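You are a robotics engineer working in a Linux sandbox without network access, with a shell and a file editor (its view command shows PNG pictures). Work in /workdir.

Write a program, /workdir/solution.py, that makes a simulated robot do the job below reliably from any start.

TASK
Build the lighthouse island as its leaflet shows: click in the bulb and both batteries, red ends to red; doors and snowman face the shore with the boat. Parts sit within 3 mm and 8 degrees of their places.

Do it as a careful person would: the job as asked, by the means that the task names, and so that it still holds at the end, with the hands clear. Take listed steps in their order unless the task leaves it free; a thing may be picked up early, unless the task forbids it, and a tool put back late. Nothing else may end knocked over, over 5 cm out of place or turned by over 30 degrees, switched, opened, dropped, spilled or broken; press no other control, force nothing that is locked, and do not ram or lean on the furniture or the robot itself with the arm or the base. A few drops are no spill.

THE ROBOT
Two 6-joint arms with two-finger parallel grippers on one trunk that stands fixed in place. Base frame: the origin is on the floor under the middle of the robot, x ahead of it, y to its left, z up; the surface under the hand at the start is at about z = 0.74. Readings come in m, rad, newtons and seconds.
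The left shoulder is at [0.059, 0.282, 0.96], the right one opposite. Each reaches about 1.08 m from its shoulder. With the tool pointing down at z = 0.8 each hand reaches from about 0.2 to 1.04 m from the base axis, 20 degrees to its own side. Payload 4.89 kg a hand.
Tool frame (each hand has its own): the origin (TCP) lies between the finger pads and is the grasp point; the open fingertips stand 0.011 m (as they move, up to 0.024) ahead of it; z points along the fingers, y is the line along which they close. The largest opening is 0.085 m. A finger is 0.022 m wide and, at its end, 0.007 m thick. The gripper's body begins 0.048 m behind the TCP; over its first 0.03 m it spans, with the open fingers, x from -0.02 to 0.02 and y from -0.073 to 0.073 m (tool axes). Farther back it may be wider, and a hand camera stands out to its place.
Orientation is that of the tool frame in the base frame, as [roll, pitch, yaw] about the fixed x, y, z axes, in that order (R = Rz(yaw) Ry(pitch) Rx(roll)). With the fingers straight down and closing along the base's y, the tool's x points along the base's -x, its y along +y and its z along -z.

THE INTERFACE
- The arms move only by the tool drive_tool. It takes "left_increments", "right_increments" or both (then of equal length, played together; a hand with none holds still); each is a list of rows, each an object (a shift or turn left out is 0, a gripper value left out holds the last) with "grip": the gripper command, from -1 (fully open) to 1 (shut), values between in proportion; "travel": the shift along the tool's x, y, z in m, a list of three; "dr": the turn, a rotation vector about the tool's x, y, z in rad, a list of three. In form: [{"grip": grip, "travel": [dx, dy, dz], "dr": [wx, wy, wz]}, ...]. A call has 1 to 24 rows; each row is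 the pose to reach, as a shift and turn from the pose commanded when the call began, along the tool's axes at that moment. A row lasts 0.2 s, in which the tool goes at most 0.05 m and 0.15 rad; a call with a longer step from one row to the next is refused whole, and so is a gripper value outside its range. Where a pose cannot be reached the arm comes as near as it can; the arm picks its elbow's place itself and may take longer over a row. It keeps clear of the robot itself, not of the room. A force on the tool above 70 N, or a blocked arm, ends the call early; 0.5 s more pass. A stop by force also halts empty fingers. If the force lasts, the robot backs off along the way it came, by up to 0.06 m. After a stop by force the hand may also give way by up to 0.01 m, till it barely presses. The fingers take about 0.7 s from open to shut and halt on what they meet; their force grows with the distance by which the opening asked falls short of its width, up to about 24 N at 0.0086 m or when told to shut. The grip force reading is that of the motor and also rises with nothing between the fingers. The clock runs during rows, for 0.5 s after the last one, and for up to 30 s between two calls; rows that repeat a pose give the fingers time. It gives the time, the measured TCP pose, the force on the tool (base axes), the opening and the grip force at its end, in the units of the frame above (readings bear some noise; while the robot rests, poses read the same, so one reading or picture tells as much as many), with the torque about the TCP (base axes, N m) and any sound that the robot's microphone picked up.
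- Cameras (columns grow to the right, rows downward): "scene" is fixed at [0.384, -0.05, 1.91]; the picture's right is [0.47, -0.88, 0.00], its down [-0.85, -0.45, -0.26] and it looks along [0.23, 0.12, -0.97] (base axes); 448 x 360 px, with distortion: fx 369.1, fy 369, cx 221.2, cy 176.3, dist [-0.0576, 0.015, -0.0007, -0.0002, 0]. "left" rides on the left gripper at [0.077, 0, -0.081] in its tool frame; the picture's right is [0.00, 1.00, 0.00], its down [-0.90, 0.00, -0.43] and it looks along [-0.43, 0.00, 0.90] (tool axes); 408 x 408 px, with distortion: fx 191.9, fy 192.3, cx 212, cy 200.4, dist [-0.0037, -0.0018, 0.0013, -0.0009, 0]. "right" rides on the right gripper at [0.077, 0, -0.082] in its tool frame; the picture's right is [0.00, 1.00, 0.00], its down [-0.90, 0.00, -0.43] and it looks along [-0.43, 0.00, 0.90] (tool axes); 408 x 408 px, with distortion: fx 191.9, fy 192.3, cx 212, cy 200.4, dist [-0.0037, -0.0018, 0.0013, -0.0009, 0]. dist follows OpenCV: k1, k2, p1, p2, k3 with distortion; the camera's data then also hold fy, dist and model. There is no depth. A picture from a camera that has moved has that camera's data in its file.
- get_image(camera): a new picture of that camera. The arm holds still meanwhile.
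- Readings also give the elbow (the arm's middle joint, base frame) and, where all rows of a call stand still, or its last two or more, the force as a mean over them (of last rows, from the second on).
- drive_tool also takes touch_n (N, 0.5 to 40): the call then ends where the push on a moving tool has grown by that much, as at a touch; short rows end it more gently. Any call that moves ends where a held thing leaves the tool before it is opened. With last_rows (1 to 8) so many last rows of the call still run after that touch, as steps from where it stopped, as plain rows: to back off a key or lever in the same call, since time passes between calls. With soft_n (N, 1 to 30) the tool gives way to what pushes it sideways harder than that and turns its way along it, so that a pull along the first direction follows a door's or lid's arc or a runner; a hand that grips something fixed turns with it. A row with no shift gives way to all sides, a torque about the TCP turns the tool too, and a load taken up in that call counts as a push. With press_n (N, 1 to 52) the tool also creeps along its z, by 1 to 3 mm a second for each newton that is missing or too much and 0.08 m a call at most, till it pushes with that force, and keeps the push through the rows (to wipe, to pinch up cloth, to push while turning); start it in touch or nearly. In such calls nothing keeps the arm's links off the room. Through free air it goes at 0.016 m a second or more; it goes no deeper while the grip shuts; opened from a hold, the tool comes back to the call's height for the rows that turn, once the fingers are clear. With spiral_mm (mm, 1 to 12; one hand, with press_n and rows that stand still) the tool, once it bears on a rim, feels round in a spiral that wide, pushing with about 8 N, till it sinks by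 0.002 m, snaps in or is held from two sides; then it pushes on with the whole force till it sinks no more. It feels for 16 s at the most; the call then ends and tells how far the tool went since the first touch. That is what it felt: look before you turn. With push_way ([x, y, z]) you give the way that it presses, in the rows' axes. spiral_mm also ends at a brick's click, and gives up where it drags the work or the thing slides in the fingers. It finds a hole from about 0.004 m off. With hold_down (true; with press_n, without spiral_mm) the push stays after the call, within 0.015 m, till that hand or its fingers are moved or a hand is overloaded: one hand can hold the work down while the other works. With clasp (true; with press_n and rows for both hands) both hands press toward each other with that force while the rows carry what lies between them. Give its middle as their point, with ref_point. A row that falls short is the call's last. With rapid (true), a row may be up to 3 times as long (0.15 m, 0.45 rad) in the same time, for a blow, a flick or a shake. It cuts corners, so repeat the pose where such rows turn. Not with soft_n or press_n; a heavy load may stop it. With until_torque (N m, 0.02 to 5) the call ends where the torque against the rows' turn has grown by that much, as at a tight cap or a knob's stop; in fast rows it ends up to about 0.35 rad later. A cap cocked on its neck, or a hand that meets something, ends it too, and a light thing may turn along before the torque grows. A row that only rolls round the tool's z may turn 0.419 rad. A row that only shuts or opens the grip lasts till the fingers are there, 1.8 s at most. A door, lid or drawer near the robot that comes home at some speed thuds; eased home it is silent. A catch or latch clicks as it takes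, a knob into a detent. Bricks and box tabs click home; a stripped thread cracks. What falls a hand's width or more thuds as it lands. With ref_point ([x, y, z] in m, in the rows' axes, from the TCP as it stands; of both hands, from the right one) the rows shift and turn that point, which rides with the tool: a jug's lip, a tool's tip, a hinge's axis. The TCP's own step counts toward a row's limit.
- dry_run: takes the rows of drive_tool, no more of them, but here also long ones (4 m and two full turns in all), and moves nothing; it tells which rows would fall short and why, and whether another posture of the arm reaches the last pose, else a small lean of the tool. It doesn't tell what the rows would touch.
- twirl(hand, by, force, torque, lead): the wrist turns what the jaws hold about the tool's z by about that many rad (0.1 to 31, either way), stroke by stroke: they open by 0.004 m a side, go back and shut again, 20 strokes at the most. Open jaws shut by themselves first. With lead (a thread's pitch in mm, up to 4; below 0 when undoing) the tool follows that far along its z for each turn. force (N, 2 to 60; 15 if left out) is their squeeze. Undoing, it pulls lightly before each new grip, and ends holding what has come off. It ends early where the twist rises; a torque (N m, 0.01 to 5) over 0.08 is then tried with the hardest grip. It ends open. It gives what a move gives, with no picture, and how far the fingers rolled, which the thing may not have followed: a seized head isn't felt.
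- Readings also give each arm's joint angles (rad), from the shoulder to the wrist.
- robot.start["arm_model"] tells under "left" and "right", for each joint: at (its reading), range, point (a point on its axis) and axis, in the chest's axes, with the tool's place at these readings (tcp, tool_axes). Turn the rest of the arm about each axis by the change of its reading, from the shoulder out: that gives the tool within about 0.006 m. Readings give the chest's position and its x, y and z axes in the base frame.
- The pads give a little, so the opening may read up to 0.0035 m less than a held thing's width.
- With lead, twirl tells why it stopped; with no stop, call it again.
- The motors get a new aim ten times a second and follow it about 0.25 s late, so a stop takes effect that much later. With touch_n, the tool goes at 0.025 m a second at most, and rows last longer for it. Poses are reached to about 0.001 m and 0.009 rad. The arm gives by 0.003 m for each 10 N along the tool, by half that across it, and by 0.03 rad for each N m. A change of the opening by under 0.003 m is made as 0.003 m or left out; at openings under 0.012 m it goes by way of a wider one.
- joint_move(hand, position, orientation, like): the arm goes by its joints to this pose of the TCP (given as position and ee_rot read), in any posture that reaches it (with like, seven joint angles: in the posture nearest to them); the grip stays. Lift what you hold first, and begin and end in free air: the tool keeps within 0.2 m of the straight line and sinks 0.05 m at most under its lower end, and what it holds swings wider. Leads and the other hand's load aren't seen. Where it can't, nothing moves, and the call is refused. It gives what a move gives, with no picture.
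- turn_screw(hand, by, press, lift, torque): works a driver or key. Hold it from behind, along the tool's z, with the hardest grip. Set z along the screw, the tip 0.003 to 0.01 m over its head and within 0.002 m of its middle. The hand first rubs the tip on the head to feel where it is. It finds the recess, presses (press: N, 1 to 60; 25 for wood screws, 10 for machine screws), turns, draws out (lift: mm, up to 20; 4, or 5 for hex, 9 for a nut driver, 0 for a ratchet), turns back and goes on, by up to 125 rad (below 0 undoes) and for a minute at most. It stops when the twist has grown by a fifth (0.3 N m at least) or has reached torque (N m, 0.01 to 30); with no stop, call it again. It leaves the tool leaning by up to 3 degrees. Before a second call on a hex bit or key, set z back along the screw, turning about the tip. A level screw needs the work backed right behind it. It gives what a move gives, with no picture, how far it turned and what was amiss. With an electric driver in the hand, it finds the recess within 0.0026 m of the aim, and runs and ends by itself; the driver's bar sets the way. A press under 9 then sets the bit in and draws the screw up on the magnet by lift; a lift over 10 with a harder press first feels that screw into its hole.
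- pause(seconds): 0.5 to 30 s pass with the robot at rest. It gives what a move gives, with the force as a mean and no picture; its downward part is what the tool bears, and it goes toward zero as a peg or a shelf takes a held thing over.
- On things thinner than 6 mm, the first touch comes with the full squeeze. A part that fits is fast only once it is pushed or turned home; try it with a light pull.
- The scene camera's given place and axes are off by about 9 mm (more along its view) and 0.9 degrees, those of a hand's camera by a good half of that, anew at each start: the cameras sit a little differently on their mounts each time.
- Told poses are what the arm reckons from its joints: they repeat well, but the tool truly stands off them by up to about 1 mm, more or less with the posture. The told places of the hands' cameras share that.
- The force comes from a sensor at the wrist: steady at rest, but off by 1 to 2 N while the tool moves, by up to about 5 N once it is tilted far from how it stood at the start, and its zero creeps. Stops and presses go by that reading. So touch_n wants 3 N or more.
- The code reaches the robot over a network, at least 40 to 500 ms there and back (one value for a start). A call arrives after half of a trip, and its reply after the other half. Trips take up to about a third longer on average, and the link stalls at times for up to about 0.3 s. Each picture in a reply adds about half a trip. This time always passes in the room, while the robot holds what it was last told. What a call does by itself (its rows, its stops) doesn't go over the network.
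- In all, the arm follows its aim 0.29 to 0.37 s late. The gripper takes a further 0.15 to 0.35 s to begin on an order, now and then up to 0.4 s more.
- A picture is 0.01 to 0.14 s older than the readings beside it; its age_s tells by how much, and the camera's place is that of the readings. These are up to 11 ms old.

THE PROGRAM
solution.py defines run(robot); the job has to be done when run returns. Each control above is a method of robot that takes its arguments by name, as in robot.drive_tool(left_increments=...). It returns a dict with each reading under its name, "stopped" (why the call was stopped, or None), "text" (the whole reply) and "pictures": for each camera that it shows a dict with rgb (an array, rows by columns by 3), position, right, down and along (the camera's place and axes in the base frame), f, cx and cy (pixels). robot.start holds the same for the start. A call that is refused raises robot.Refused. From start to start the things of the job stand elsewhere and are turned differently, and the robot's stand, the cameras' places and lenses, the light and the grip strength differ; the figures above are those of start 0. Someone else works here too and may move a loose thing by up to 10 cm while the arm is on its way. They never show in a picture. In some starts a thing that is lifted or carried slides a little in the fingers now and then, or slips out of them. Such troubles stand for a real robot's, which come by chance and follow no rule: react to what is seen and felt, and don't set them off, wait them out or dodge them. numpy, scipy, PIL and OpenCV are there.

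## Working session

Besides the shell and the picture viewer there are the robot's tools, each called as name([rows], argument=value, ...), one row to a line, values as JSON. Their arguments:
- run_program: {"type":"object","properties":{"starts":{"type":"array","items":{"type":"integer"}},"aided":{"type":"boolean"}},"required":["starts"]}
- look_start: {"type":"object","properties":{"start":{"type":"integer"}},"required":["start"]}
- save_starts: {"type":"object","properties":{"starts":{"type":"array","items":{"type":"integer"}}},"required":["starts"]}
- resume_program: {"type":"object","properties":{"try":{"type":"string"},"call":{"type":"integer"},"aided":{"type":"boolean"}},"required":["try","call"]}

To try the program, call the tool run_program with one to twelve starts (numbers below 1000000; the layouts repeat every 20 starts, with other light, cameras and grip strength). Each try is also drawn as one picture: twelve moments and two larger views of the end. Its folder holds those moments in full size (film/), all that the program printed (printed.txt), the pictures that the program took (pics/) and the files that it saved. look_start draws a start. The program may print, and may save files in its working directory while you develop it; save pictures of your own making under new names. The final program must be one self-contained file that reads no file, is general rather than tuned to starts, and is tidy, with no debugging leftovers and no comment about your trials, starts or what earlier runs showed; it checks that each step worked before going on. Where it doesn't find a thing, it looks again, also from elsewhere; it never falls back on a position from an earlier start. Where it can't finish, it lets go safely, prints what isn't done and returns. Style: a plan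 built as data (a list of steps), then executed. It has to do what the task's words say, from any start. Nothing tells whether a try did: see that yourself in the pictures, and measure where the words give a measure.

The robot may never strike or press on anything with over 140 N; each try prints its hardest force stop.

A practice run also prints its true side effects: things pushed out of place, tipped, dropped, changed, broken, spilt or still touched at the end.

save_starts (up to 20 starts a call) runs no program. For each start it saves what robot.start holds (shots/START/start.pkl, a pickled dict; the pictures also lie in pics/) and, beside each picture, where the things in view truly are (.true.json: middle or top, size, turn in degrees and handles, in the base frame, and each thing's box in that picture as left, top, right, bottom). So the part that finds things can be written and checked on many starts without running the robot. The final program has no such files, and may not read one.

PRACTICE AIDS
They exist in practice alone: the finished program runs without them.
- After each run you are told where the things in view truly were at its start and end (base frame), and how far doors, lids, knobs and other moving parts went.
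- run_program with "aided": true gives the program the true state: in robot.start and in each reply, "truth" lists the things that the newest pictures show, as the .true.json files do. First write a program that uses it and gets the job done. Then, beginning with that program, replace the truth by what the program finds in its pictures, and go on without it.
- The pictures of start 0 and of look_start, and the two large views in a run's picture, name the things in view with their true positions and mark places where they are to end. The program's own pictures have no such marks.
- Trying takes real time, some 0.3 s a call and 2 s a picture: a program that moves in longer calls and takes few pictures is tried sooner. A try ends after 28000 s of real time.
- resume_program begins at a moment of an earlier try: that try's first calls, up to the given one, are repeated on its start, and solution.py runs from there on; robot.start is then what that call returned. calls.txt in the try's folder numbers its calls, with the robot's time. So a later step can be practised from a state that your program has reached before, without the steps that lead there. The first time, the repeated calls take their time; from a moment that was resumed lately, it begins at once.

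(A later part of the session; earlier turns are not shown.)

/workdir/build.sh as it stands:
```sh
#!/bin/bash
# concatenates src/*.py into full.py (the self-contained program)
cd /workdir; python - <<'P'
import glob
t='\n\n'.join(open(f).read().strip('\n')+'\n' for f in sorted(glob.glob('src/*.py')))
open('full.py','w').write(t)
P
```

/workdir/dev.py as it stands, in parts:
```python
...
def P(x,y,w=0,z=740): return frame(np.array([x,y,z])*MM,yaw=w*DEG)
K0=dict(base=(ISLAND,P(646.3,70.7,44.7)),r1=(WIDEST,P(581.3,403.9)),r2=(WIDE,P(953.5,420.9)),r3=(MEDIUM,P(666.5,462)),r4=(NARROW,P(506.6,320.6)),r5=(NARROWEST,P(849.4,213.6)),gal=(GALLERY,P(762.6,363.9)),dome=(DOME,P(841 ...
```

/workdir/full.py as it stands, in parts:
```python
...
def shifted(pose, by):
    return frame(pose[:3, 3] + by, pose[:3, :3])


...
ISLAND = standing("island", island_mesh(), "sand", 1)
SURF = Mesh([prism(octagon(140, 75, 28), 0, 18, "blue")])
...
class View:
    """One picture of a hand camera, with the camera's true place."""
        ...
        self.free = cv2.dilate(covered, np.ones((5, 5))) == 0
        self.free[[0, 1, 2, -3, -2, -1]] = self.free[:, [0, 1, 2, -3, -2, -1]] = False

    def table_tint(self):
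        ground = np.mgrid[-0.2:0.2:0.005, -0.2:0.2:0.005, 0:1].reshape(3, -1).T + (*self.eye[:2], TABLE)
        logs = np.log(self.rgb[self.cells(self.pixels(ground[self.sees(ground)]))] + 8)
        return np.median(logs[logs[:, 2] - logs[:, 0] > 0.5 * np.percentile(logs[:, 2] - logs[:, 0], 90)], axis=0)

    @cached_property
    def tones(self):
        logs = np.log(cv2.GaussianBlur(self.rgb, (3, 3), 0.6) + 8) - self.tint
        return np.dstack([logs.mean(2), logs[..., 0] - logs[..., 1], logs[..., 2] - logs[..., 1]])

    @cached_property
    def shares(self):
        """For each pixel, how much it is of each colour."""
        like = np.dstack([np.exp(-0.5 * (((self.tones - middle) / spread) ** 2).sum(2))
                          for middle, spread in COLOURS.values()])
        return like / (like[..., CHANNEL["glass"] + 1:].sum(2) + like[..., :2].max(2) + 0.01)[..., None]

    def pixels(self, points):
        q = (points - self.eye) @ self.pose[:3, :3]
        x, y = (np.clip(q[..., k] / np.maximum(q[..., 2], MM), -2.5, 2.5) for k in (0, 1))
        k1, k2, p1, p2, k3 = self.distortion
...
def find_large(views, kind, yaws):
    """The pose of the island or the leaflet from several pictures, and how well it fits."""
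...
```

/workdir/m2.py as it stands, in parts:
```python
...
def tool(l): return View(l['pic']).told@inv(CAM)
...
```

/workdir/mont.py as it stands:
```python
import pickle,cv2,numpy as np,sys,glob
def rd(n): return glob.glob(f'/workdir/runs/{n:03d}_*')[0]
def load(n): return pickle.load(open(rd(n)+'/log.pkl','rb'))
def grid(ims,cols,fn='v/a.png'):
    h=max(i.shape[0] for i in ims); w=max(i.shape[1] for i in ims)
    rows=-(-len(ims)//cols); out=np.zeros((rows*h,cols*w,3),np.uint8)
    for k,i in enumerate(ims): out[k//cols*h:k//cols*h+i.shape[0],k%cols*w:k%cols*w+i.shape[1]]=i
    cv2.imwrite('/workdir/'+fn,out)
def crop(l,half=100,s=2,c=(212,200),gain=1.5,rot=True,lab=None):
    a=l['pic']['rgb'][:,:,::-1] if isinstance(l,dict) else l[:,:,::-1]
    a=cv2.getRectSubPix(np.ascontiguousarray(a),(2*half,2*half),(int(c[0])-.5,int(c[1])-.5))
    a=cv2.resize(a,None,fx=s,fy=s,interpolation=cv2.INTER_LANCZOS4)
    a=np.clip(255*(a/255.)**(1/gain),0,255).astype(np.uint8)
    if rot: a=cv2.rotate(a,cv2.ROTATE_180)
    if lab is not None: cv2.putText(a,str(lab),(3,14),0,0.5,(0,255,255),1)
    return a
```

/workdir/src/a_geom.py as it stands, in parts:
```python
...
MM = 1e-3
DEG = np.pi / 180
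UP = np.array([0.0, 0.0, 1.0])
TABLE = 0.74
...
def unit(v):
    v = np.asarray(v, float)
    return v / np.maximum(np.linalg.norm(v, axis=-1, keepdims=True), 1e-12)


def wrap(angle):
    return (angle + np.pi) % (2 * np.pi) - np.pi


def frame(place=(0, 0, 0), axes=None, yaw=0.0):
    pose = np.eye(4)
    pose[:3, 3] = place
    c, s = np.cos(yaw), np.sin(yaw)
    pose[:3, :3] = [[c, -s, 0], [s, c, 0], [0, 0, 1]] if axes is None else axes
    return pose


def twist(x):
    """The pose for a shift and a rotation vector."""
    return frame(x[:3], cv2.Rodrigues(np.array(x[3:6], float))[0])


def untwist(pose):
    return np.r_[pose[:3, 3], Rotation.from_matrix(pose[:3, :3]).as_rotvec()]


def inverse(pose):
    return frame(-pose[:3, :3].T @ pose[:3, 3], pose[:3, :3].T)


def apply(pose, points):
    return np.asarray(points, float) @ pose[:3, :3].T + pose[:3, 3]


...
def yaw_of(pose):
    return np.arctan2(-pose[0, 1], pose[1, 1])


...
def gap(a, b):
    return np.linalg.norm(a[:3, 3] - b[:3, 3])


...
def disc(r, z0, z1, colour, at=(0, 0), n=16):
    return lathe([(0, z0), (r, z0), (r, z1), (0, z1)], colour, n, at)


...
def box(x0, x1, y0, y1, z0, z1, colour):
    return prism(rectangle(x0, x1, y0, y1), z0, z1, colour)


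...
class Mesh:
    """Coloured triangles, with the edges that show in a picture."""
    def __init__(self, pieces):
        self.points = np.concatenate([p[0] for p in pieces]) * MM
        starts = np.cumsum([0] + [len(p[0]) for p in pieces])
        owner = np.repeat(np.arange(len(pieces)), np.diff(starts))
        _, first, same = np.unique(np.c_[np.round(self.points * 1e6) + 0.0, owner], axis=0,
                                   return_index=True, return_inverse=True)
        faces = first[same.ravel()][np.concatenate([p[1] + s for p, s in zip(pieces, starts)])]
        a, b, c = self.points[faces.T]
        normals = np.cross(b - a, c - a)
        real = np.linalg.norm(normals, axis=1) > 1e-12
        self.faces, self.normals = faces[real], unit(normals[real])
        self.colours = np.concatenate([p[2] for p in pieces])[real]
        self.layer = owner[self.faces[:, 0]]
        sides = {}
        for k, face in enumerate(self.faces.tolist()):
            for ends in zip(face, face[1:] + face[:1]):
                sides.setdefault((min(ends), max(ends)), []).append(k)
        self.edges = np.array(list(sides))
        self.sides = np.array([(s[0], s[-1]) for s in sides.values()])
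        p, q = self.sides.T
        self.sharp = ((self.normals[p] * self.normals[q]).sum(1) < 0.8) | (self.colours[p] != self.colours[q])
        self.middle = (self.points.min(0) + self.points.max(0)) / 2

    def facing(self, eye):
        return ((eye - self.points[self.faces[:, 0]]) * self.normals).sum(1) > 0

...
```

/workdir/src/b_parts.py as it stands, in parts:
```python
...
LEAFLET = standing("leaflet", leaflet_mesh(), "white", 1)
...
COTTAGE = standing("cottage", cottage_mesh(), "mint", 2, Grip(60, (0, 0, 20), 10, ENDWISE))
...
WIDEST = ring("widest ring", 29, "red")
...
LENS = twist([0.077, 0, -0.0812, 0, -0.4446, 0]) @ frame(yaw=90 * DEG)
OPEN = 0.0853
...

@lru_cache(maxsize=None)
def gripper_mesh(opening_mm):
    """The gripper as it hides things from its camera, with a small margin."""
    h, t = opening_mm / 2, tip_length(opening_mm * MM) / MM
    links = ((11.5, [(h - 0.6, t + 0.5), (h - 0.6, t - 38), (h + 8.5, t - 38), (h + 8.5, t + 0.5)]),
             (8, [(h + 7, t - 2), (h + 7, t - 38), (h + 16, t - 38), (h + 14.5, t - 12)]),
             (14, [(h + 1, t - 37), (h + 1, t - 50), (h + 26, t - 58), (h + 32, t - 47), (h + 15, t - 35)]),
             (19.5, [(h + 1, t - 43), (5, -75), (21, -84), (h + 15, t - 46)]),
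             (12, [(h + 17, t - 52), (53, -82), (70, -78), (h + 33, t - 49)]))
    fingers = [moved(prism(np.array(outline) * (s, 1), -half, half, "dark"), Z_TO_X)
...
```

View /workdir/v/a.png

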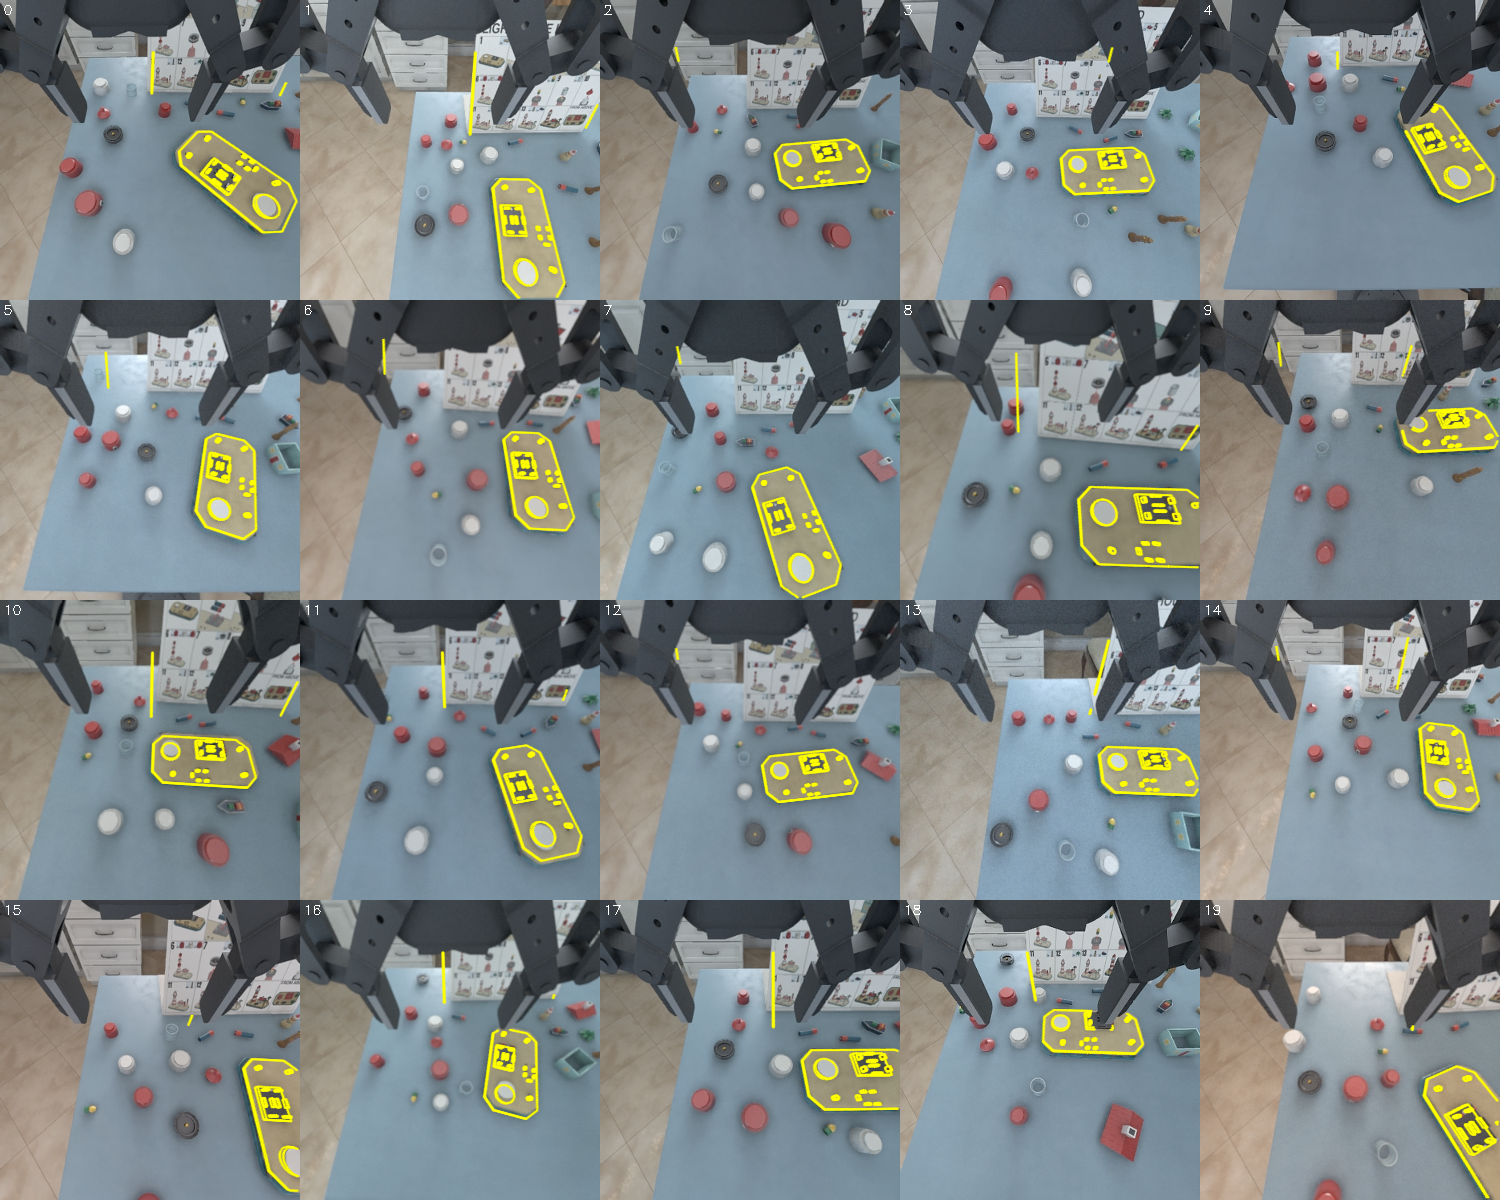

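```bash
cd /workdir; python - <<'E'
t=open('src/a_geom.py').read()
t=t.replace("| (self.colours[p] != self.colours[q])\n","| (self.colours[p] != self.colours[q])\n        self.sharp |= p == q\n")
open('src/a_geom.py','w').write(t)
t=open('src/b_parts.py').read()
t+='''

@lru_cache(maxsize=None)
def hand_cloud(opening_mm):
    """Points all over the gripper, its camera and its stem, in the tool frame."""
    rest = Mesh([disc(39, -200, -66, "dark", n=10), box(60, 102, -16, 16, -116, -72, "dark"),
                 box(35, 85, -10, 10, -135, -95, "dark")])
    return np.r_[gripper_mesh(opening_mm).cloud, rest.cloud]
'''
open('src/b_parts.py','w').write(t)
t=open('src/a_geom.py').read()
t=t.replace('''    def facing(self, eye):''','''    @cached_property
    def cloud(self):
        """Points along all edges, thinned to one in 5 mm."""
        a, b = self.points[self.edges.T]
        points = np.concatenate([self.points] + [a + share * (b - a) for share in np.linspace(0, 1, 16)[1:-1]])
        return points[np.unique(np.floor(points / (5 * MM)), axis=0, return_index=True)[1]]

    def facing(self, eye):''')
open('src/a_geom.py','w').write(t)
E
cat > src/e_arm.py <<'E'
# ---------------------------------------------------------------- room to move

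SHOULDER = np.array([0.06, 0.42, 0.96])
UPPER_ARM, FOREARM, SIDESTEP, WRIST, HAND = 0.425, 0.392, 0.134, 0.1, 0.242


def tool_pose(place, yaw, lean=0.0):
    """The tool with its closing line level. At yaw 0 its camera is behind it and it leans ahead."""
    c, s = np.cos(lean), np.sin(lean)
    return frame(place, yaw=yaw) @ frame(axes=[[-c, 0, s], [0, 1, 0], [-s, 0, -c]])


def lean_of(tool):
    return np.arctan2(-tool[..., 2, 0], -tool[..., 2, 2])


def postures(side, tools):
    """For each tool pose: the arm's strain (infinite out of reach), its last joint, and points in its links."""
    mirror = np.array([1, side, 1])
    x, z, place = (tools[:, :3, k] * mirror for k in (0, 2, 3))
    wrist = place - HAND * z - SHOULDER
    flat = np.maximum(np.hypot(wrist[:, 0], wrist[:, 1]), SIDESTEP)
    heading = np.arctan2(wrist[:, 1], wrist[:, 0]) + np.arcsin(SIDESTEP / flat)
    out = np.c_[np.cos(heading), np.sin(heading), 0 * heading]
    across = np.cross(UP, out)
    link = unit(np.cross(z, across))
    knuckle = wrist - WRIST * link
    r, h = (knuckle * out).sum(1), knuckle[:, 2]
    elbow = np.arccos(np.clip((r * r + h * h - UPPER_ARM ** 2 - FOREARM ** 2) / (2 * UPPER_ARM * FOREARM), -1, 1))
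    slope = np.arctan2(r, h) - np.arctan2(FOREARM * np.sin(elbow), UPPER_ARM + FOREARM * np.cos(elbow)) + elbow
    bend = slope + np.arctan2(link[:, 2], (link * out).sum(1))
    roll = np.arctan2((np.cross(link, x) * z).sum(1), -(link * x).sum(1))
    slack = np.array([elbow - 0.22, 2.76 - elbow, 2.97 - abs(roll), bend + 1, 4.6 - bend,
                      0.9 - abs((z * across).sum(1)), 10 * (r - 0.12)])
    strain = np.where(slack.min(0) > 0, (np.maximum(1 - slack / 0.35, 0) ** 2).sum(0), np.inf)
    forearm = knuckle + SIDESTEP * across
    back = -np.sin(slope)[:, None] * out - np.cos(slope)[:, None] * UP
    links = [wrist + 0.04 * z, wrist, wrist - 0.02 * z, knuckle, (knuckle + forearm) / 2, forearm,
             forearm + 0.07 * back, forearm + 0.14 * back]
    return strain, roll, (np.stack(links, 1) + SHOULDER) * mirror


class Relief:
    """The heights of what stands on the table, as maps grown sideways by several margins."""
    CELL, CORNER, SHAPE = 2 * MM, np.array([0.1, -0.9]), np.array([700, 900])
    MARGINS = (0, 4, 8, 14)
    LINK = 56

    def __init__(self, bodies):
        heights = np.zeros(self.SHAPE, np.float32)
        faces = np.concatenate([np.zeros((0, 3, 3))] + [apply(pose, mesh.points)[mesh.faces] for mesh, pose in bodies])
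        tops = faces[:, :, 2].max(1)
        corners = np.round((faces[:, :, :2] - self.CORNER) / self.CELL).astype(np.int32)[:, :, ::-1].copy()
        for k in np.argsort(tops):
            cv2.fillConvexPoly(heights, corners[k], float(tops[k]))
        self.maps = {m: cv2.dilate(heights, cv2.getStructuringElement(cv2.MORPH_ELLIPSE, (m + 1, m + 1)))
                     for m in (*self.MARGINS, self.LINK)}

    def depths(self, points, margins):
        """For each margin, how far the points lie under the grown things."""
        i, j = (np.clip(np.round((points[..., k] - self.CORNER[k]) / self.CELL).astype(int), 0, self.SHAPE[k] - 1)
                for k in (0, 1))
        return [self.maps[m][i, j] - points[..., 2] for m in margins]

    def blocks(self, eye, target):
        line = eye + np.linspace(0, 0.95, 80)[:, None] * (target - eye)
        return (self.depths(line, [4])[0] > 0).any()


def spread_out(tools, cloud):
    return cloud @ tools[:, :3, :3].transpose(0, 2, 1) + tools[:, None, :3, 3]


# ---------------------------------------------------------------- a hand

class Trouble(Exception):
    """A step did not go as it should; the job looks again and tries anew."""


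class Hand:
    ROW, TURN = 0.046, 0.14
    CRUISE = TABLE + 0.088

    def __init__(self, robot, name):
        self.robot, self.name, self.side = robot, name, 1 if name == "left" else -1
        self.mount, self.tint = np.eye(4), None
        self.load = None
        self.read(robot.start)

    def read(self, reply):
        axes = Rotation.from_euler("xyz", reply[self.name + "_ee_rot"]).as_matrix()
        self.tool = frame(reply[self.name + "_position"], axes)
        self.opening = reply[self.name + "_width"]
        self.force = np.array(reply[self.name + "_ft_force"])
        self.stopped = reply["stopped"]

    def look(self):
        picture = self.robot.get_image(camera=self.name)["pictures"][self.name]
        view = View(picture, self.mount, self.opening, self.tint)
        self.tool, self.tint = view.tool, view.tint
        return view

    def cloud(self, opening=None, load=None):
        """Points all over the hand and what it holds."""
        points = hand_cloud(round((self.opening if opening is None else opening) / MM))
        load = load or self.load
        return points if load is None else np.r_[points, apply(load[1], load[0].cloud)]

    def costs(self, tools, relief, cloud):
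        """How awkward each pose is; infinite where it is out of reach or something is in the way."""
        _, first, same = np.unique(np.round(tools, 4).reshape(-1, 16) + 0.0, axis=0,
                                   return_index=True, return_inverse=True)
        strain, _, links = postures(self.side, tools[first])
        strain[(relief.depths(links, [relief.LINK])[0] > -relief.LINK * MM).any(1)] = np.inf
        strain[links[:, :, 2].min(1) < TABLE + 0.07] = np.inf
        able = np.flatnonzero(np.isfinite(strain))
        points = spread_out(tools[first[able]], cloud)
        crowd = np.array([(d > -m * MM / 2).sum(1) for m, d in zip(relief.MARGINS, relief.depths(points, relief.MARGINS))])
        strain[able] += np.where((crowd[0] > 0) | (points[:, :, 2].min(1, initial=2) < TABLE + 0.5 * MM), np.inf,
                                 np.log1p(crowd[1:]).T @ (0.8, 0.4, 0.2))
        return strain[same.ravel()]

    def path(self, start, goal, relief, cloud):
        """Legs up, over everything and down to the goal, or None."""
        turn, share = wrap(yaw_of(goal) - yaw_of(start)), np.linspace(0, 1, 41)
        far = np.linalg.norm((goal - start)[:2, 3])
        for turn in (turn, turn - np.copysign(2 * np.pi, turn)):
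            tools = np.array([tool_pose(start[:3, 3] + s * (goal - start)[:3, 3], yaw_of(start) + s * turn,
                                        lean_of(start) + s * (lean_of(goal) - lean_of(start))) for s in share])
            points, links = spread_out(tools, cloud), postures(self.side, tools)[2]
            floor = np.minimum(self.CRUISE, TABLE + 0.025 + far * np.minimum(share, 1 - share))
            need = np.max([0 * share, floor - points[:, :, 2].min(1), relief.depths(points, [14])[0].max(1) + 0.012,
                           relief.depths(links, [relief.LINK])[0].max(1) + 0.065], axis=0)
            slope = max(1.5 * far, 0.15)
            tools[:, 2, 3] += (need - slope * abs(share[:, None] - share)).max(1)
            strain, roll, _ = postures(self.side, tools)
            if np.isfinite(strain[1:]).all() and abs(np.diff(roll)).max() < 1:
                return [[start, tools[0]], list(tools), [tools[-1], goal]]
        return None

    def rows(self, poses, pace=1.0):
        """Poses a row apart along a leg, with a soft start and end."""
        steps = [untwist(inverse(a) @ b) for a, b in zip(poses, poses[1:])]
        times = np.cumsum([0] + [max(np.linalg.norm(s[:3]) / self.ROW, np.linalg.norm(s[3:]) / self.TURN, 1e-6)
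                                 for s in steps]) / pace
        count = int(np.ceil(times[-1]))
        rows = []
        for t in (np.arange(count) + 0.5) / count * times[-1] if times[-1] > 0.3 else ():
            k = np.searchsorted(times, t) - 1
            rows.append(poses[k] @ twist(steps[k] * (t - times[k]) / (times[k + 1] - times[k])))
        return rows + [poses[-1]] * int(times[-1] > 0.005)

    def drive(self, rows, opening=None, **options):
        grip = {} if opening is None else {"grip": float(np.clip(1 - 2 * opening / 0.0856, -1, 1))}
        for k in range(0, len(rows), 24):
            steps = [untwist(inverse(self.tool) @ pose) for pose in rows[k:k + 24]]
            increments = [dict(travel=s[:3].tolist(), dr=s[3:].tolist(), **grip) for s in steps]
            try:
                self.read(self.robot.drive_tool(**{self.name + "_increments": increments}, **options))
            except self.robot.Refused as refusal:
                raise Trouble(f"the {self.name} arm refused a move: {refusal}") from None
            if self.stopped or gap(self.tool, rows[k:k + 24][-1]) > 0.006:
                return False
        return True

    def slide(self, *goals, opening=None, pace=1.0, **options):
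        """Straight from pose to pose; tells whether the hand got there."""
        rows = [row for leg in zip((self.tool, *goals), goals) for row in self.rows(leg, pace)]
        return self.drive(rows or [goals[-1]], opening, **options)

    def set_opening(self, opening):
        self.drive([self.tool], opening)

    def travel(self, goal, relief, opening=None):
        """To the goal over everything, by way of an easy posture if need be; it ends at rest."""
        cloud = np.r_[self.cloud(), self.cloud(opening)]
        legs = self.path(self.tool, goal, relief, cloud)
        if legs is None:
            easy = tool_pose((0.5, 0.2 * self.side, TABLE + 0.3), 0)
            first, second = self.path(self.tool, easy, relief, cloud), self.path(easy, goal, relief, cloud)
            if first is None or second is None:
                raise Trouble(f"the {self.name} hand has no way there")
            legs = first + second
        if not self.drive([row for leg in legs for row in self.rows(leg)] + [goal], opening):
            raise Trouble(f"the {self.name} hand was stopped on its way: {self.stopped}")

    def vantage(self, target, distance, relief, yaws=None, leans=(0, 12, -12, 24, 36)):
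        """The handiest pose from which the camera has the target in its clear field, or None."""
        yaws = np.arange(-165, 180, 15) * DEG if yaws is None else yaws
        aim = LENS[:3, 3] + distance * unit((-0.25, 0, 1))
        tools = np.array([tool_pose((0, 0, 0), yaw, lean * DEG) for yaw in yaws for lean in leans])
        tools[:, :3, 3] = target - tools[:, :3, :3] @ aim
        costs = self.costs(tools, relief, self.cloud(OPEN)) + 2 * abs(lean_of(tools) - leans[0] * DEG)
        costs += 0.4 * abs(postures(self.side, tools)[1] - postures(self.side, self.tool[None])[1])
        for k in np.argsort(costs)[:np.isfinite(costs).sum()]:
            if not relief.blocks(apply(tools[k], LENS[:3, 3]), target + 0.03 * UP):
                return tools[k]
        return None
E
./build.sh; cat > t5.py <<'E'
from dev import *
import time
print(len(hand_cloud(85)),len(hand_cloud(20)),len(WIDEST.mesh.cloud),len(COTTAGE.mesh.cloud))
for s in range(4):
    d=pickle.load(open(f'shots/{s}/start.pkl','rb'))
    class R: start=d
    for n in ('left','right'):
        h=Hand(R,n); st,roll,links=postures(h.side,h.tool[None]); print(st,roll,d[n+'_joint angles'][6],links[0,5],d['arm_model'][n]['point'][4])
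t=time.time(); r=Relief([(k.mesh,T@k.rests[0].pose) for k,T in K0.values()]+[(LEAFLET.mesh,P(932,55,-1.5))]); print('relief',time.time()-t)
t=time.time(); g=h.vantage(np.array([.9,-.1,.74]),.27,r); print(g,yaw_of(g)/DEG,lean_of(g)/DEG,time.time()-t)
t=time.time(); legs=h.path(h.tool,g,r,h.cloud()); rows=[x for l in legs for x in h.rows(l)]; print(time.time()-t,np.array([x[:3,3] for x in rows]))
E
python t5.py
```

```text
2116 2100 448 262
[0.] [0.006] 0.007 [0.528 0.417 1.249] [0.5277, 0.4104, 0.2889]
[0.] [0.19] 0.192 [ 0.551 -0.325  1.287] [0.5502, -0.3182, 0.3273]
[0.] [0.014] 0.014 [0.524 0.414 1.332] [0.524, 0.4076, 0.3721]
[0.] [0.047] 0.047 [ 0.501 -0.399  1.228] [0.5005, -0.3921, 0.2685]
[0.] [0.246] 0.246 [0.472 0.317 1.315] [0.4704, 0.3101, 0.3544]
[0.] [-0.255] -0.255 [ 0.522 -0.541  1.317] [0.524, -0.534, 0.3574]
[0.] [0.151] 0.15 [0.531 0.349 1.326] [0.53, 0.3416, 0.3657]
[0.] [-0.065] -0.065 [ 0.56  -0.452  1.294] [0.5608, -0.4448, 0.3344]
relief 0.08323478698730469
[[-0.945 -0.259  0.201  0.875]
 [-0.253  0.966  0.054 -0.107]
 [-0.208  0.    -0.978  0.919]
 [ 0.     0.     0.     1.   ]] 14.999999999999998 12.0 0.00836944580078125
0.0055506229400634766 [[ 0.669 -0.325  1.052]
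 [ 0.682 -0.311  1.044]
 [ 0.707 -0.284  1.027]
 [ 0.733 -0.257  1.011]
 [ 0.759 -0.229  0.994]
 [ 0.785 -0.202  0.977]
 [ 0.81  -0.175  0.961]
 [ 0.836 -0.148  0.944]
 [ 0.862 -0.12   0.928]
 [ 0.875 -0.107  0.919]]
```

```bash
cd /workdir; cat > src/f_bench.py <<'E'
# ---------------------------------------------------------------- what is where

class Bench:
    """What is known of the table: island, leaflet, loose parts, and the parts built in."""

    def __init__(self):
        self.island = self.leaflet = None
        self.loose = []
        self.built = {}

    def buildings(self):
        return [(kind.mesh, self.island @ seat) for kind, seat in self.built.values()]

    def fixtures(self):
        bodies = [] if self.leaflet is None else [(LEAFLET.mesh, self.leaflet)]
        return bodies if self.island is None else bodies + [(SURF, self.island), (ISLAND.mesh, self.island),
                                                            *self.buildings()]

    def relief(self, without=None):
        return Relief(self.fixtures() + [thing.body for thing in self.loose if thing is not without])
E
cat > devlog.py <<'E'
# development only: records every reply of the robot
import pickle,time
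class Logged:
    def __init__(s,robot):
        s.r=robot; s.start=robot.start; s.Refused=robot.Refused; s.log=[('start',{},robot.start)]; s.t0=time.time()
    def __getattr__(s,name):
        f=getattr(s.r,name)
        def call(**kw):
            try: r=f(**kw)
            except s.Refused as e: s.log.append((name,kw,{'refused':str(e)})); raise
            s.log.append((name,kw,r)); return r
        return call
    def save(s,**extra):
        pickle.dump(dict(log=s.log,wall=(s.t0,time.time()),**extra),open('log.pkl','wb'))
E
cat > solution.py <<'E'
import sys; sys.path.insert(0,'/workdir')
from full import *
from devlog import Logged
def run(robot):
    robot=Logged(robot); V=[]
    try:
        b=Bench(); L,R=hands=[Hand(robot,n) for n in ('left','right')]
        for h in hands: h.tint=View(robot.start['pictures'][h.name],np.eye(4),OPEN).tint
        def look(h,tag):
            v=h.look(); V.append((tag,h.name,len(robot.log)-1)); return v
        def park(h): h.travel(tool_pose((.36,.52*h.side,1.03),0),b.relief())
        park(R); views=[]
        for x,y,lean in ((.52,.08,0),(.7,.16,15),(.7,-.04,15)):
            L.travel(tool_pose((x,y,1.05),0,lean*DEG),b.relief()); views.append(look(L,'over'))
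        b.island,sc=find_large(views,ISLAND,np.arange(12)*30*DEG)
        lf,sl=find_large(views[1:],LEAFLET,np.array([-10,0,10])*DEG)
        print('%.2f %.2f'%(sc,sl),np.round(lf[:2,3],3),round(yaw_of(lf)/DEG))
        b.leaflet=lf if sl>0.15 else frame((.76,0,.74)); b.leaflet=shifted(b.leaflet,(-.01,0,0))
        for h in hands:
            rel=b.relief()
            for yaw,lean,d in ((0,-20,.26),(80,0,.22),(20,15,.2),(-80,-10,.22)):
                g=h.vantage(apply(b.island,(0,0,.022)),d,rel,(np.array([0,15,-15,30,-30])+yaw)*DEG,(lean,lean-10,lean+10))
                if g is None: print('no cal',h.name,yaw); continue
                h.travel(g,rel); look(h,'cal')
            ys=(.12,.37) if h is L else (-.14,-.42)
            for x,y in [(.46,ys[0]),(.7,ys[0]),(.95,ys[0]),(.95,ys[1]),(.7,ys[1]),(.46,ys[1])]:
                for back in (0,.04,.08,.12,.16):
                    g=h.vantage(np.array([x-back,y,TABLE]),.28,rel,np.array([0,15,-15,30,-30])*DEG)
                    if g is not None: break
                if g is None: print('no view',x,y); continue
                h.travel(g,rel); look(h,'survey')
            park(h)
    finally: robot.save(views=V)
E
./build.sh
```

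```text
(no output)
```

run_program(starts=[0,8,5], aided=true)

```text
start 0: the program ran to its end; ended at 75 s after 49 calls; force stops 0; side effects: none; picture: runs/010_start0/film.png
truly, at the start (base frame, m): island base middle [0.647, 0.071, 0.761], turned 45.0 degrees; widest tower ring middle [0.582, 0.404, 0.756], turned 0.0 degrees; wide tower ring middle [0.955, 0.421, 0.756], turned -16.0 degrees; medium tower ring middle [0.667, 0.463, 0.756], turned -157.0 degrees; narrow tower ring middle [0.507, 0.321, 0.756], turned -52.0 degrees; narrowest tower ring middle [0.85, 0.214, 0.756], turned 121.0 degrees; lighthouse gallery middle [0.763, 0.364, 0.75], turned 132.0 degrees; lantern pane middle [0.928, 0.318, 0.758], turned -45.0 degrees; lantern dome middle [0.843, 0.402, 0.757], turned 102.0 degrees; keeper cottage middle [0.64, -0.185, 0.759], turned 161.0 degrees; cottage roof middle [0.745, -0.168, 0.762], turned -97.0 degrees; palm trunk middle [0.919, -0.242, 0.776], turned 135.0 degrees; palm crown middle [0.659, -0.3, 0.754], turned -154.0 degrees; palm trunk middle [0.784, -0.371, 0.776], turned 171.0 degrees; palm crown middle [0.717, -0.404, 0.754], turned 94.0 degrees; little rowboat middle [0.867, -0.117, 0.753], turned 84.0 degrees
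truly, at the end (base frame, m): island base middle [0.647, 0.071, 0.761], turned 45.0 degrees; widest tower ring middle [0.582, 0.404, 0.756], turned 0.0 degrees; wide tower ring middle [0.955, 0.421, 0.756], turned -16.0 degrees; medium tower ring middle [0.667, 0.463, 0.756], turned -157.0 degrees; narrow tower ring middle [0.507, 0.321, 0.756], turned -52.0 degrees; narrowest tower ring middle [0.85, 0.214, 0.756], turned 121.0 degrees; lighthouse gallery middle [0.763, 0.364, 0.75], turned 132.0 degrees; lantern pane middle [0.928, 0.318, 0.758], turned -45.0 degrees; lantern dome middle [0.843, 0.402, 0.757], turned 102.0 degrees; keeper cottage middle [0.64, -0.185, 0.759], turned 161.0 degrees; cottage roof middle [0.745, -0.168, 0.762], turned -97.0 degrees; palm trunk middle [0.919, -0.242, 0.776], turned 135.0 degrees; palm crown middle [0.659, -0.3, 0.754], turned -154.0 degrees; palm trunk middle [0.784, -0.371, 0.776], turned 171.0 degrees; palm crown middle [0.717, -0.404, 0.754], turned 94.0 degrees; little rowboat middle [0.867, -0.117, 0.753], turned 84.0 degrees
0.69 0.49 [0.927 0.063] 0

start 8: the program ran to its end; ended at 78 s after 49 calls; force stops 0; side effects: none; picture: runs/010_start8/film.png
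truly, at the start (base frame, m): island base middle [0.575, -0.04, 0.761], turned -90.0 degrees; widest tower ring middle [0.461, 0.192, 0.756], turned -83.0 degrees; wide tower ring middle [0.69, 0.152, 0.756], turned -116.0 degrees; medium tower ring middle [0.887, 0.252, 0.756], turned 6.0 degrees; narrow tower ring middle [0.537, 0.172, 0.756], turned -179.0 degrees; narrowest tower ring middle [0.812, 0.266, 0.756], turned 69.0 degrees; lighthouse gallery middle [0.631, 0.319, 0.75], turned -23.0 degrees; lantern pane middle [0.381, 0.233, 0.758], turned 43.0 degrees; lantern dome middle [0.331, -0.032, 0.757], turned -97.0 degrees; keeper cottage middle [0.377, -0.308, 0.759], turned -97.0 degrees; cottage roof middle [0.39, -0.516, 0.762], turned -19.0 degrees; palm trunk middle [0.451, -0.321, 0.776], turned -85.0 degrees; palm crown middle [0.822, -0.373, 0.754], turned 153.0 degrees; palm trunk middle [0.389, -0.189, 0.776], turned -126.0 degrees; palm crown middle [0.703, -0.364, 0.754], turned -151.0 degrees; little rowboat middle [0.43, -0.042, 0.753], turned 11.0 degrees
truly, at the end (base frame, m): island base middle [0.575, -0.04, 0.761], turned -90.0 degrees; widest tower ring middle [0.461, 0.192, 0.756], turned -83.0 degrees; wide tower ring middle [0.69, 0.152, 0.756], turned -116.0 degrees; medium tower ring middle [0.887, 0.252, 0.756], turned 6.0 degrees; narrow tower ring middle [0.537, 0.172, 0.756], turned -179.0 degrees; narrowest tower ring middle [0.812, 0.266, 0.756], turned 69.0 degrees; lighthouse gallery middle [0.631, 0.319, 0.75], turned -23.0 degrees; lantern pane middle [0.381, 0.233, 0.758], turned 43.0 degrees; lantern dome middle [0.331, -0.032, 0.757], turned -97.0 degrees; keeper cottage middle [0.377, -0.308, 0.759], turned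 -97.0 degrees; cottage roof middle [0.39, -0.516, 0.762], turned -19.0 degrees; palm trunk middle [0.451, -0.321, 0.776], turned -85.0 degrees; palm crown middle [0.822, -0.373, 0.754], turned 153.0 degrees; palm trunk middle [0.389, -0.189, 0.776], turned -126.0 degrees; palm crown middle [0.703, -0.364, 0.754], turned -151.0 degrees; little rowboat middle [0.43, -0.042, 0.753], turned 11.0 degrees
0.47 0.19 [1.25  0.066] -3

start 5: the program ran to its end; ended at 68 s after 49 calls; force stops 0; side effects: none; picture: runs/010_start5/film.png
truly, at the start (base frame, m): island base middle [0.574, -0.126, 0.761], turned -19.0 degrees; widest tower ring middle [0.694, 0.193, 0.756], turned -62.0 degrees; wide tower ring middle [0.796, 0.163, 0.756], turned 126.0 degrees; medium tower ring middle [0.715, 0.285, 0.756], turned 151.0 degrees; narrow tower ring middle [0.533, 0.07, 0.756], turned -122.0 degrees; narrowest tower ring middle [0.572, 0.245, 0.756], turned 16.0 degrees; lighthouse gallery middle [0.655, 0.087, 0.75], turned 56.0 degrees; lantern pane middle [0.986, 0.269, 0.758], turned -66.0 degrees; lantern dome middle [0.802, 0.001, 0.757], turned -5.0 degrees; keeper cottage middle [0.632, -0.302, 0.759], turned -177.0 degrees; cottage roof middle [0.65, -0.547, 0.762], turned -178.0 degrees; palm trunk middle [0.712, -0.321, 0.776], turned -164.0 degrees; palm crown middle [0.552, -0.413, 0.754], turned -76.0 degrees; palm trunk middle [0.868, -0.472, 0.776], turned 80.0 degrees; palm crown middle [0.794, -0.471, 0.754], turned 60.0 degrees; little rowboat middle [0.761, -0.378, 0.753], turned -145.0 degrees
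truly, at the end (base frame, m): island base middle [0.574, -0.126, 0.761], turned -19.0 degrees; widest tower ring middle [0.694, 0.193, 0.756], turned -62.0 degrees; wide tower ring middle [0.796, 0.163, 0.756], turned 126.0 degrees; medium tower ring middle [0.715, 0.285, 0.756], turned 151.0 degrees; narrow tower ring middle [0.533, 0.07, 0.756], turned -122.0 degrees; narrowest tower ring middle [0.572, 0.245, 0.756], turned 16.0 degrees; lighthouse gallery middle [0.655, 0.087, 0.75], turned 56.0 degrees; lantern pane middle [0.986, 0.269, 0.758], turned -66.0 degrees; lantern dome middle [0.802, 0.001, 0.757], turned -5.0 degrees; keeper cottage middle [0.632, -0.302, 0.759], turned -177.0 degrees; cottage roof middle [0.65, -0.547, 0.762], turned -178.0 degrees; palm trunk middle [0.712, -0.321, 0.776], turned -164.0 degrees; palm crown middle [0.552, -0.413, 0.754], turned -76.0 degrees; palm trunk middle [0.868, -0.472, 0.776], turned 80.0 degrees; palm crown middle [0.794, -0.471, 0.754], turned 60.0 degrees; little rowboat middle [0.761, -0.378, 0.753], turned -145.0 degrees
0.39 0.45 [ 0.907 -0.131] 0
```

```bash
cd /workdir; cat >> dev.py <<'E'
def rlog(run,s): return pickle.load(open(f'/workdir/runs/{run:03d}_start{s}/log.pkl','rb'))
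def views_of(D,mounts=None):
    st=D['log'][0][2]; tint={h:View(st['pictures'][h],np.eye(4),OPEN).tint for h in ('left','right')}; out=[]
    for tag,h,i in D['views']:
        v=View(D['log'][i][2]['pictures'][h],np.eye(4) if mounts is None else mounts[h],OPEN,tint[h]); v.tag,v.hand,v.truth=tag,h,D['log'][i][2].get('truth'); out.append(v)
    return out
def show(v,size=300): return cv2.resize(cv2.rotate(v.rgb[:,:,::-1].astype(np.uint8),cv2.ROTATE_180),(size,size),interpolation=cv2.INTER_AREA)
E
python - <<'E'
from dev import *
for s in (0,8,5):
    D=rlog(10,s); print(np.array(D['wall'])%10000)
D=rlog(10,8); V=views_of(D); grid([show(v,260) for v in V],6)
for tag,h,i in D['views']: print(tag,h,D['log'][i-1][2][h+'_position'],D['log'][i-1][2][h+'_ft_force'])
E
```

```text
[8843.155 8903.886]
[8845.709 8909.137]
[8846.289 8903.174]
over left [0.5199, 0.0806, 1.0499] [-0.5, -0.3, 0.3]
over left [0.7004, 0.1603, 1.0503] [-1.1, -0.8, -0.4]
over left [0.6995, -0.039, 1.0499] [-0.8, -0.1, -0.3]
cal left [0.6515, -0.0415, 0.9178] [1.0, -0.3, 0.4]
cal left [0.5954, -0.0237, 0.8943] [-0.2, 0.4, -0.3]
cal left [0.5789, -0.0434, 0.8789] [-1.2, 0.5, 0.0]
cal left [0.6095, -0.077, 0.8874] [0.4, 1.1, 0.5]
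survey left [0.4685, 0.1168, 0.9302] [-0.6, -0.5, -0.1]
survey left [0.7081, 0.1177, 0.9313] [-1.0, -0.5, -0.4]
survey left [0.9228, 0.1369, 0.928] [-2.6, -0.2, 0.0]
survey left [0.9202, 0.3786, 0.9276] [-1.4, -0.7, 0.0]
survey left [0.7082, 0.3688, 0.9309] [0.0, -1.0, 0.2]
survey left [0.4687, 0.3679, 0.9304] [0.2, 0.0, -0.3]
cal right [0.6415, -0.007, 0.9172] [-0.1, 0.2, -0.3]
cal right [0.5961, -0.0252, 0.8947] [0.6, -0.1, 0.1]
cal right [0.5797, -0.0429, 0.8786] [0.4, 0.4, 0.7]
cal right [0.6098, -0.0774, 0.8883] [-0.5, 0.5, -0.3]
survey right [0.4668, -0.1456, 0.9303] [0.8, 0.5, -0.1]
survey right [0.7074, -0.1437, 0.9315] [0.3, 0.1, -0.1]
survey right [0.923, -0.1248, 0.9282] [0.1, -0.5, 0.5]
survey right [0.9238, -0.4049, 0.9288] [1.3, 0.0, 0.5]
survey right [0.708, -0.4241, 0.9307] [0.8, 0.2, 0.0]
survey right [0.4682, -0.4242, 0.9299] [0.9, 0.7, 0.3]
```

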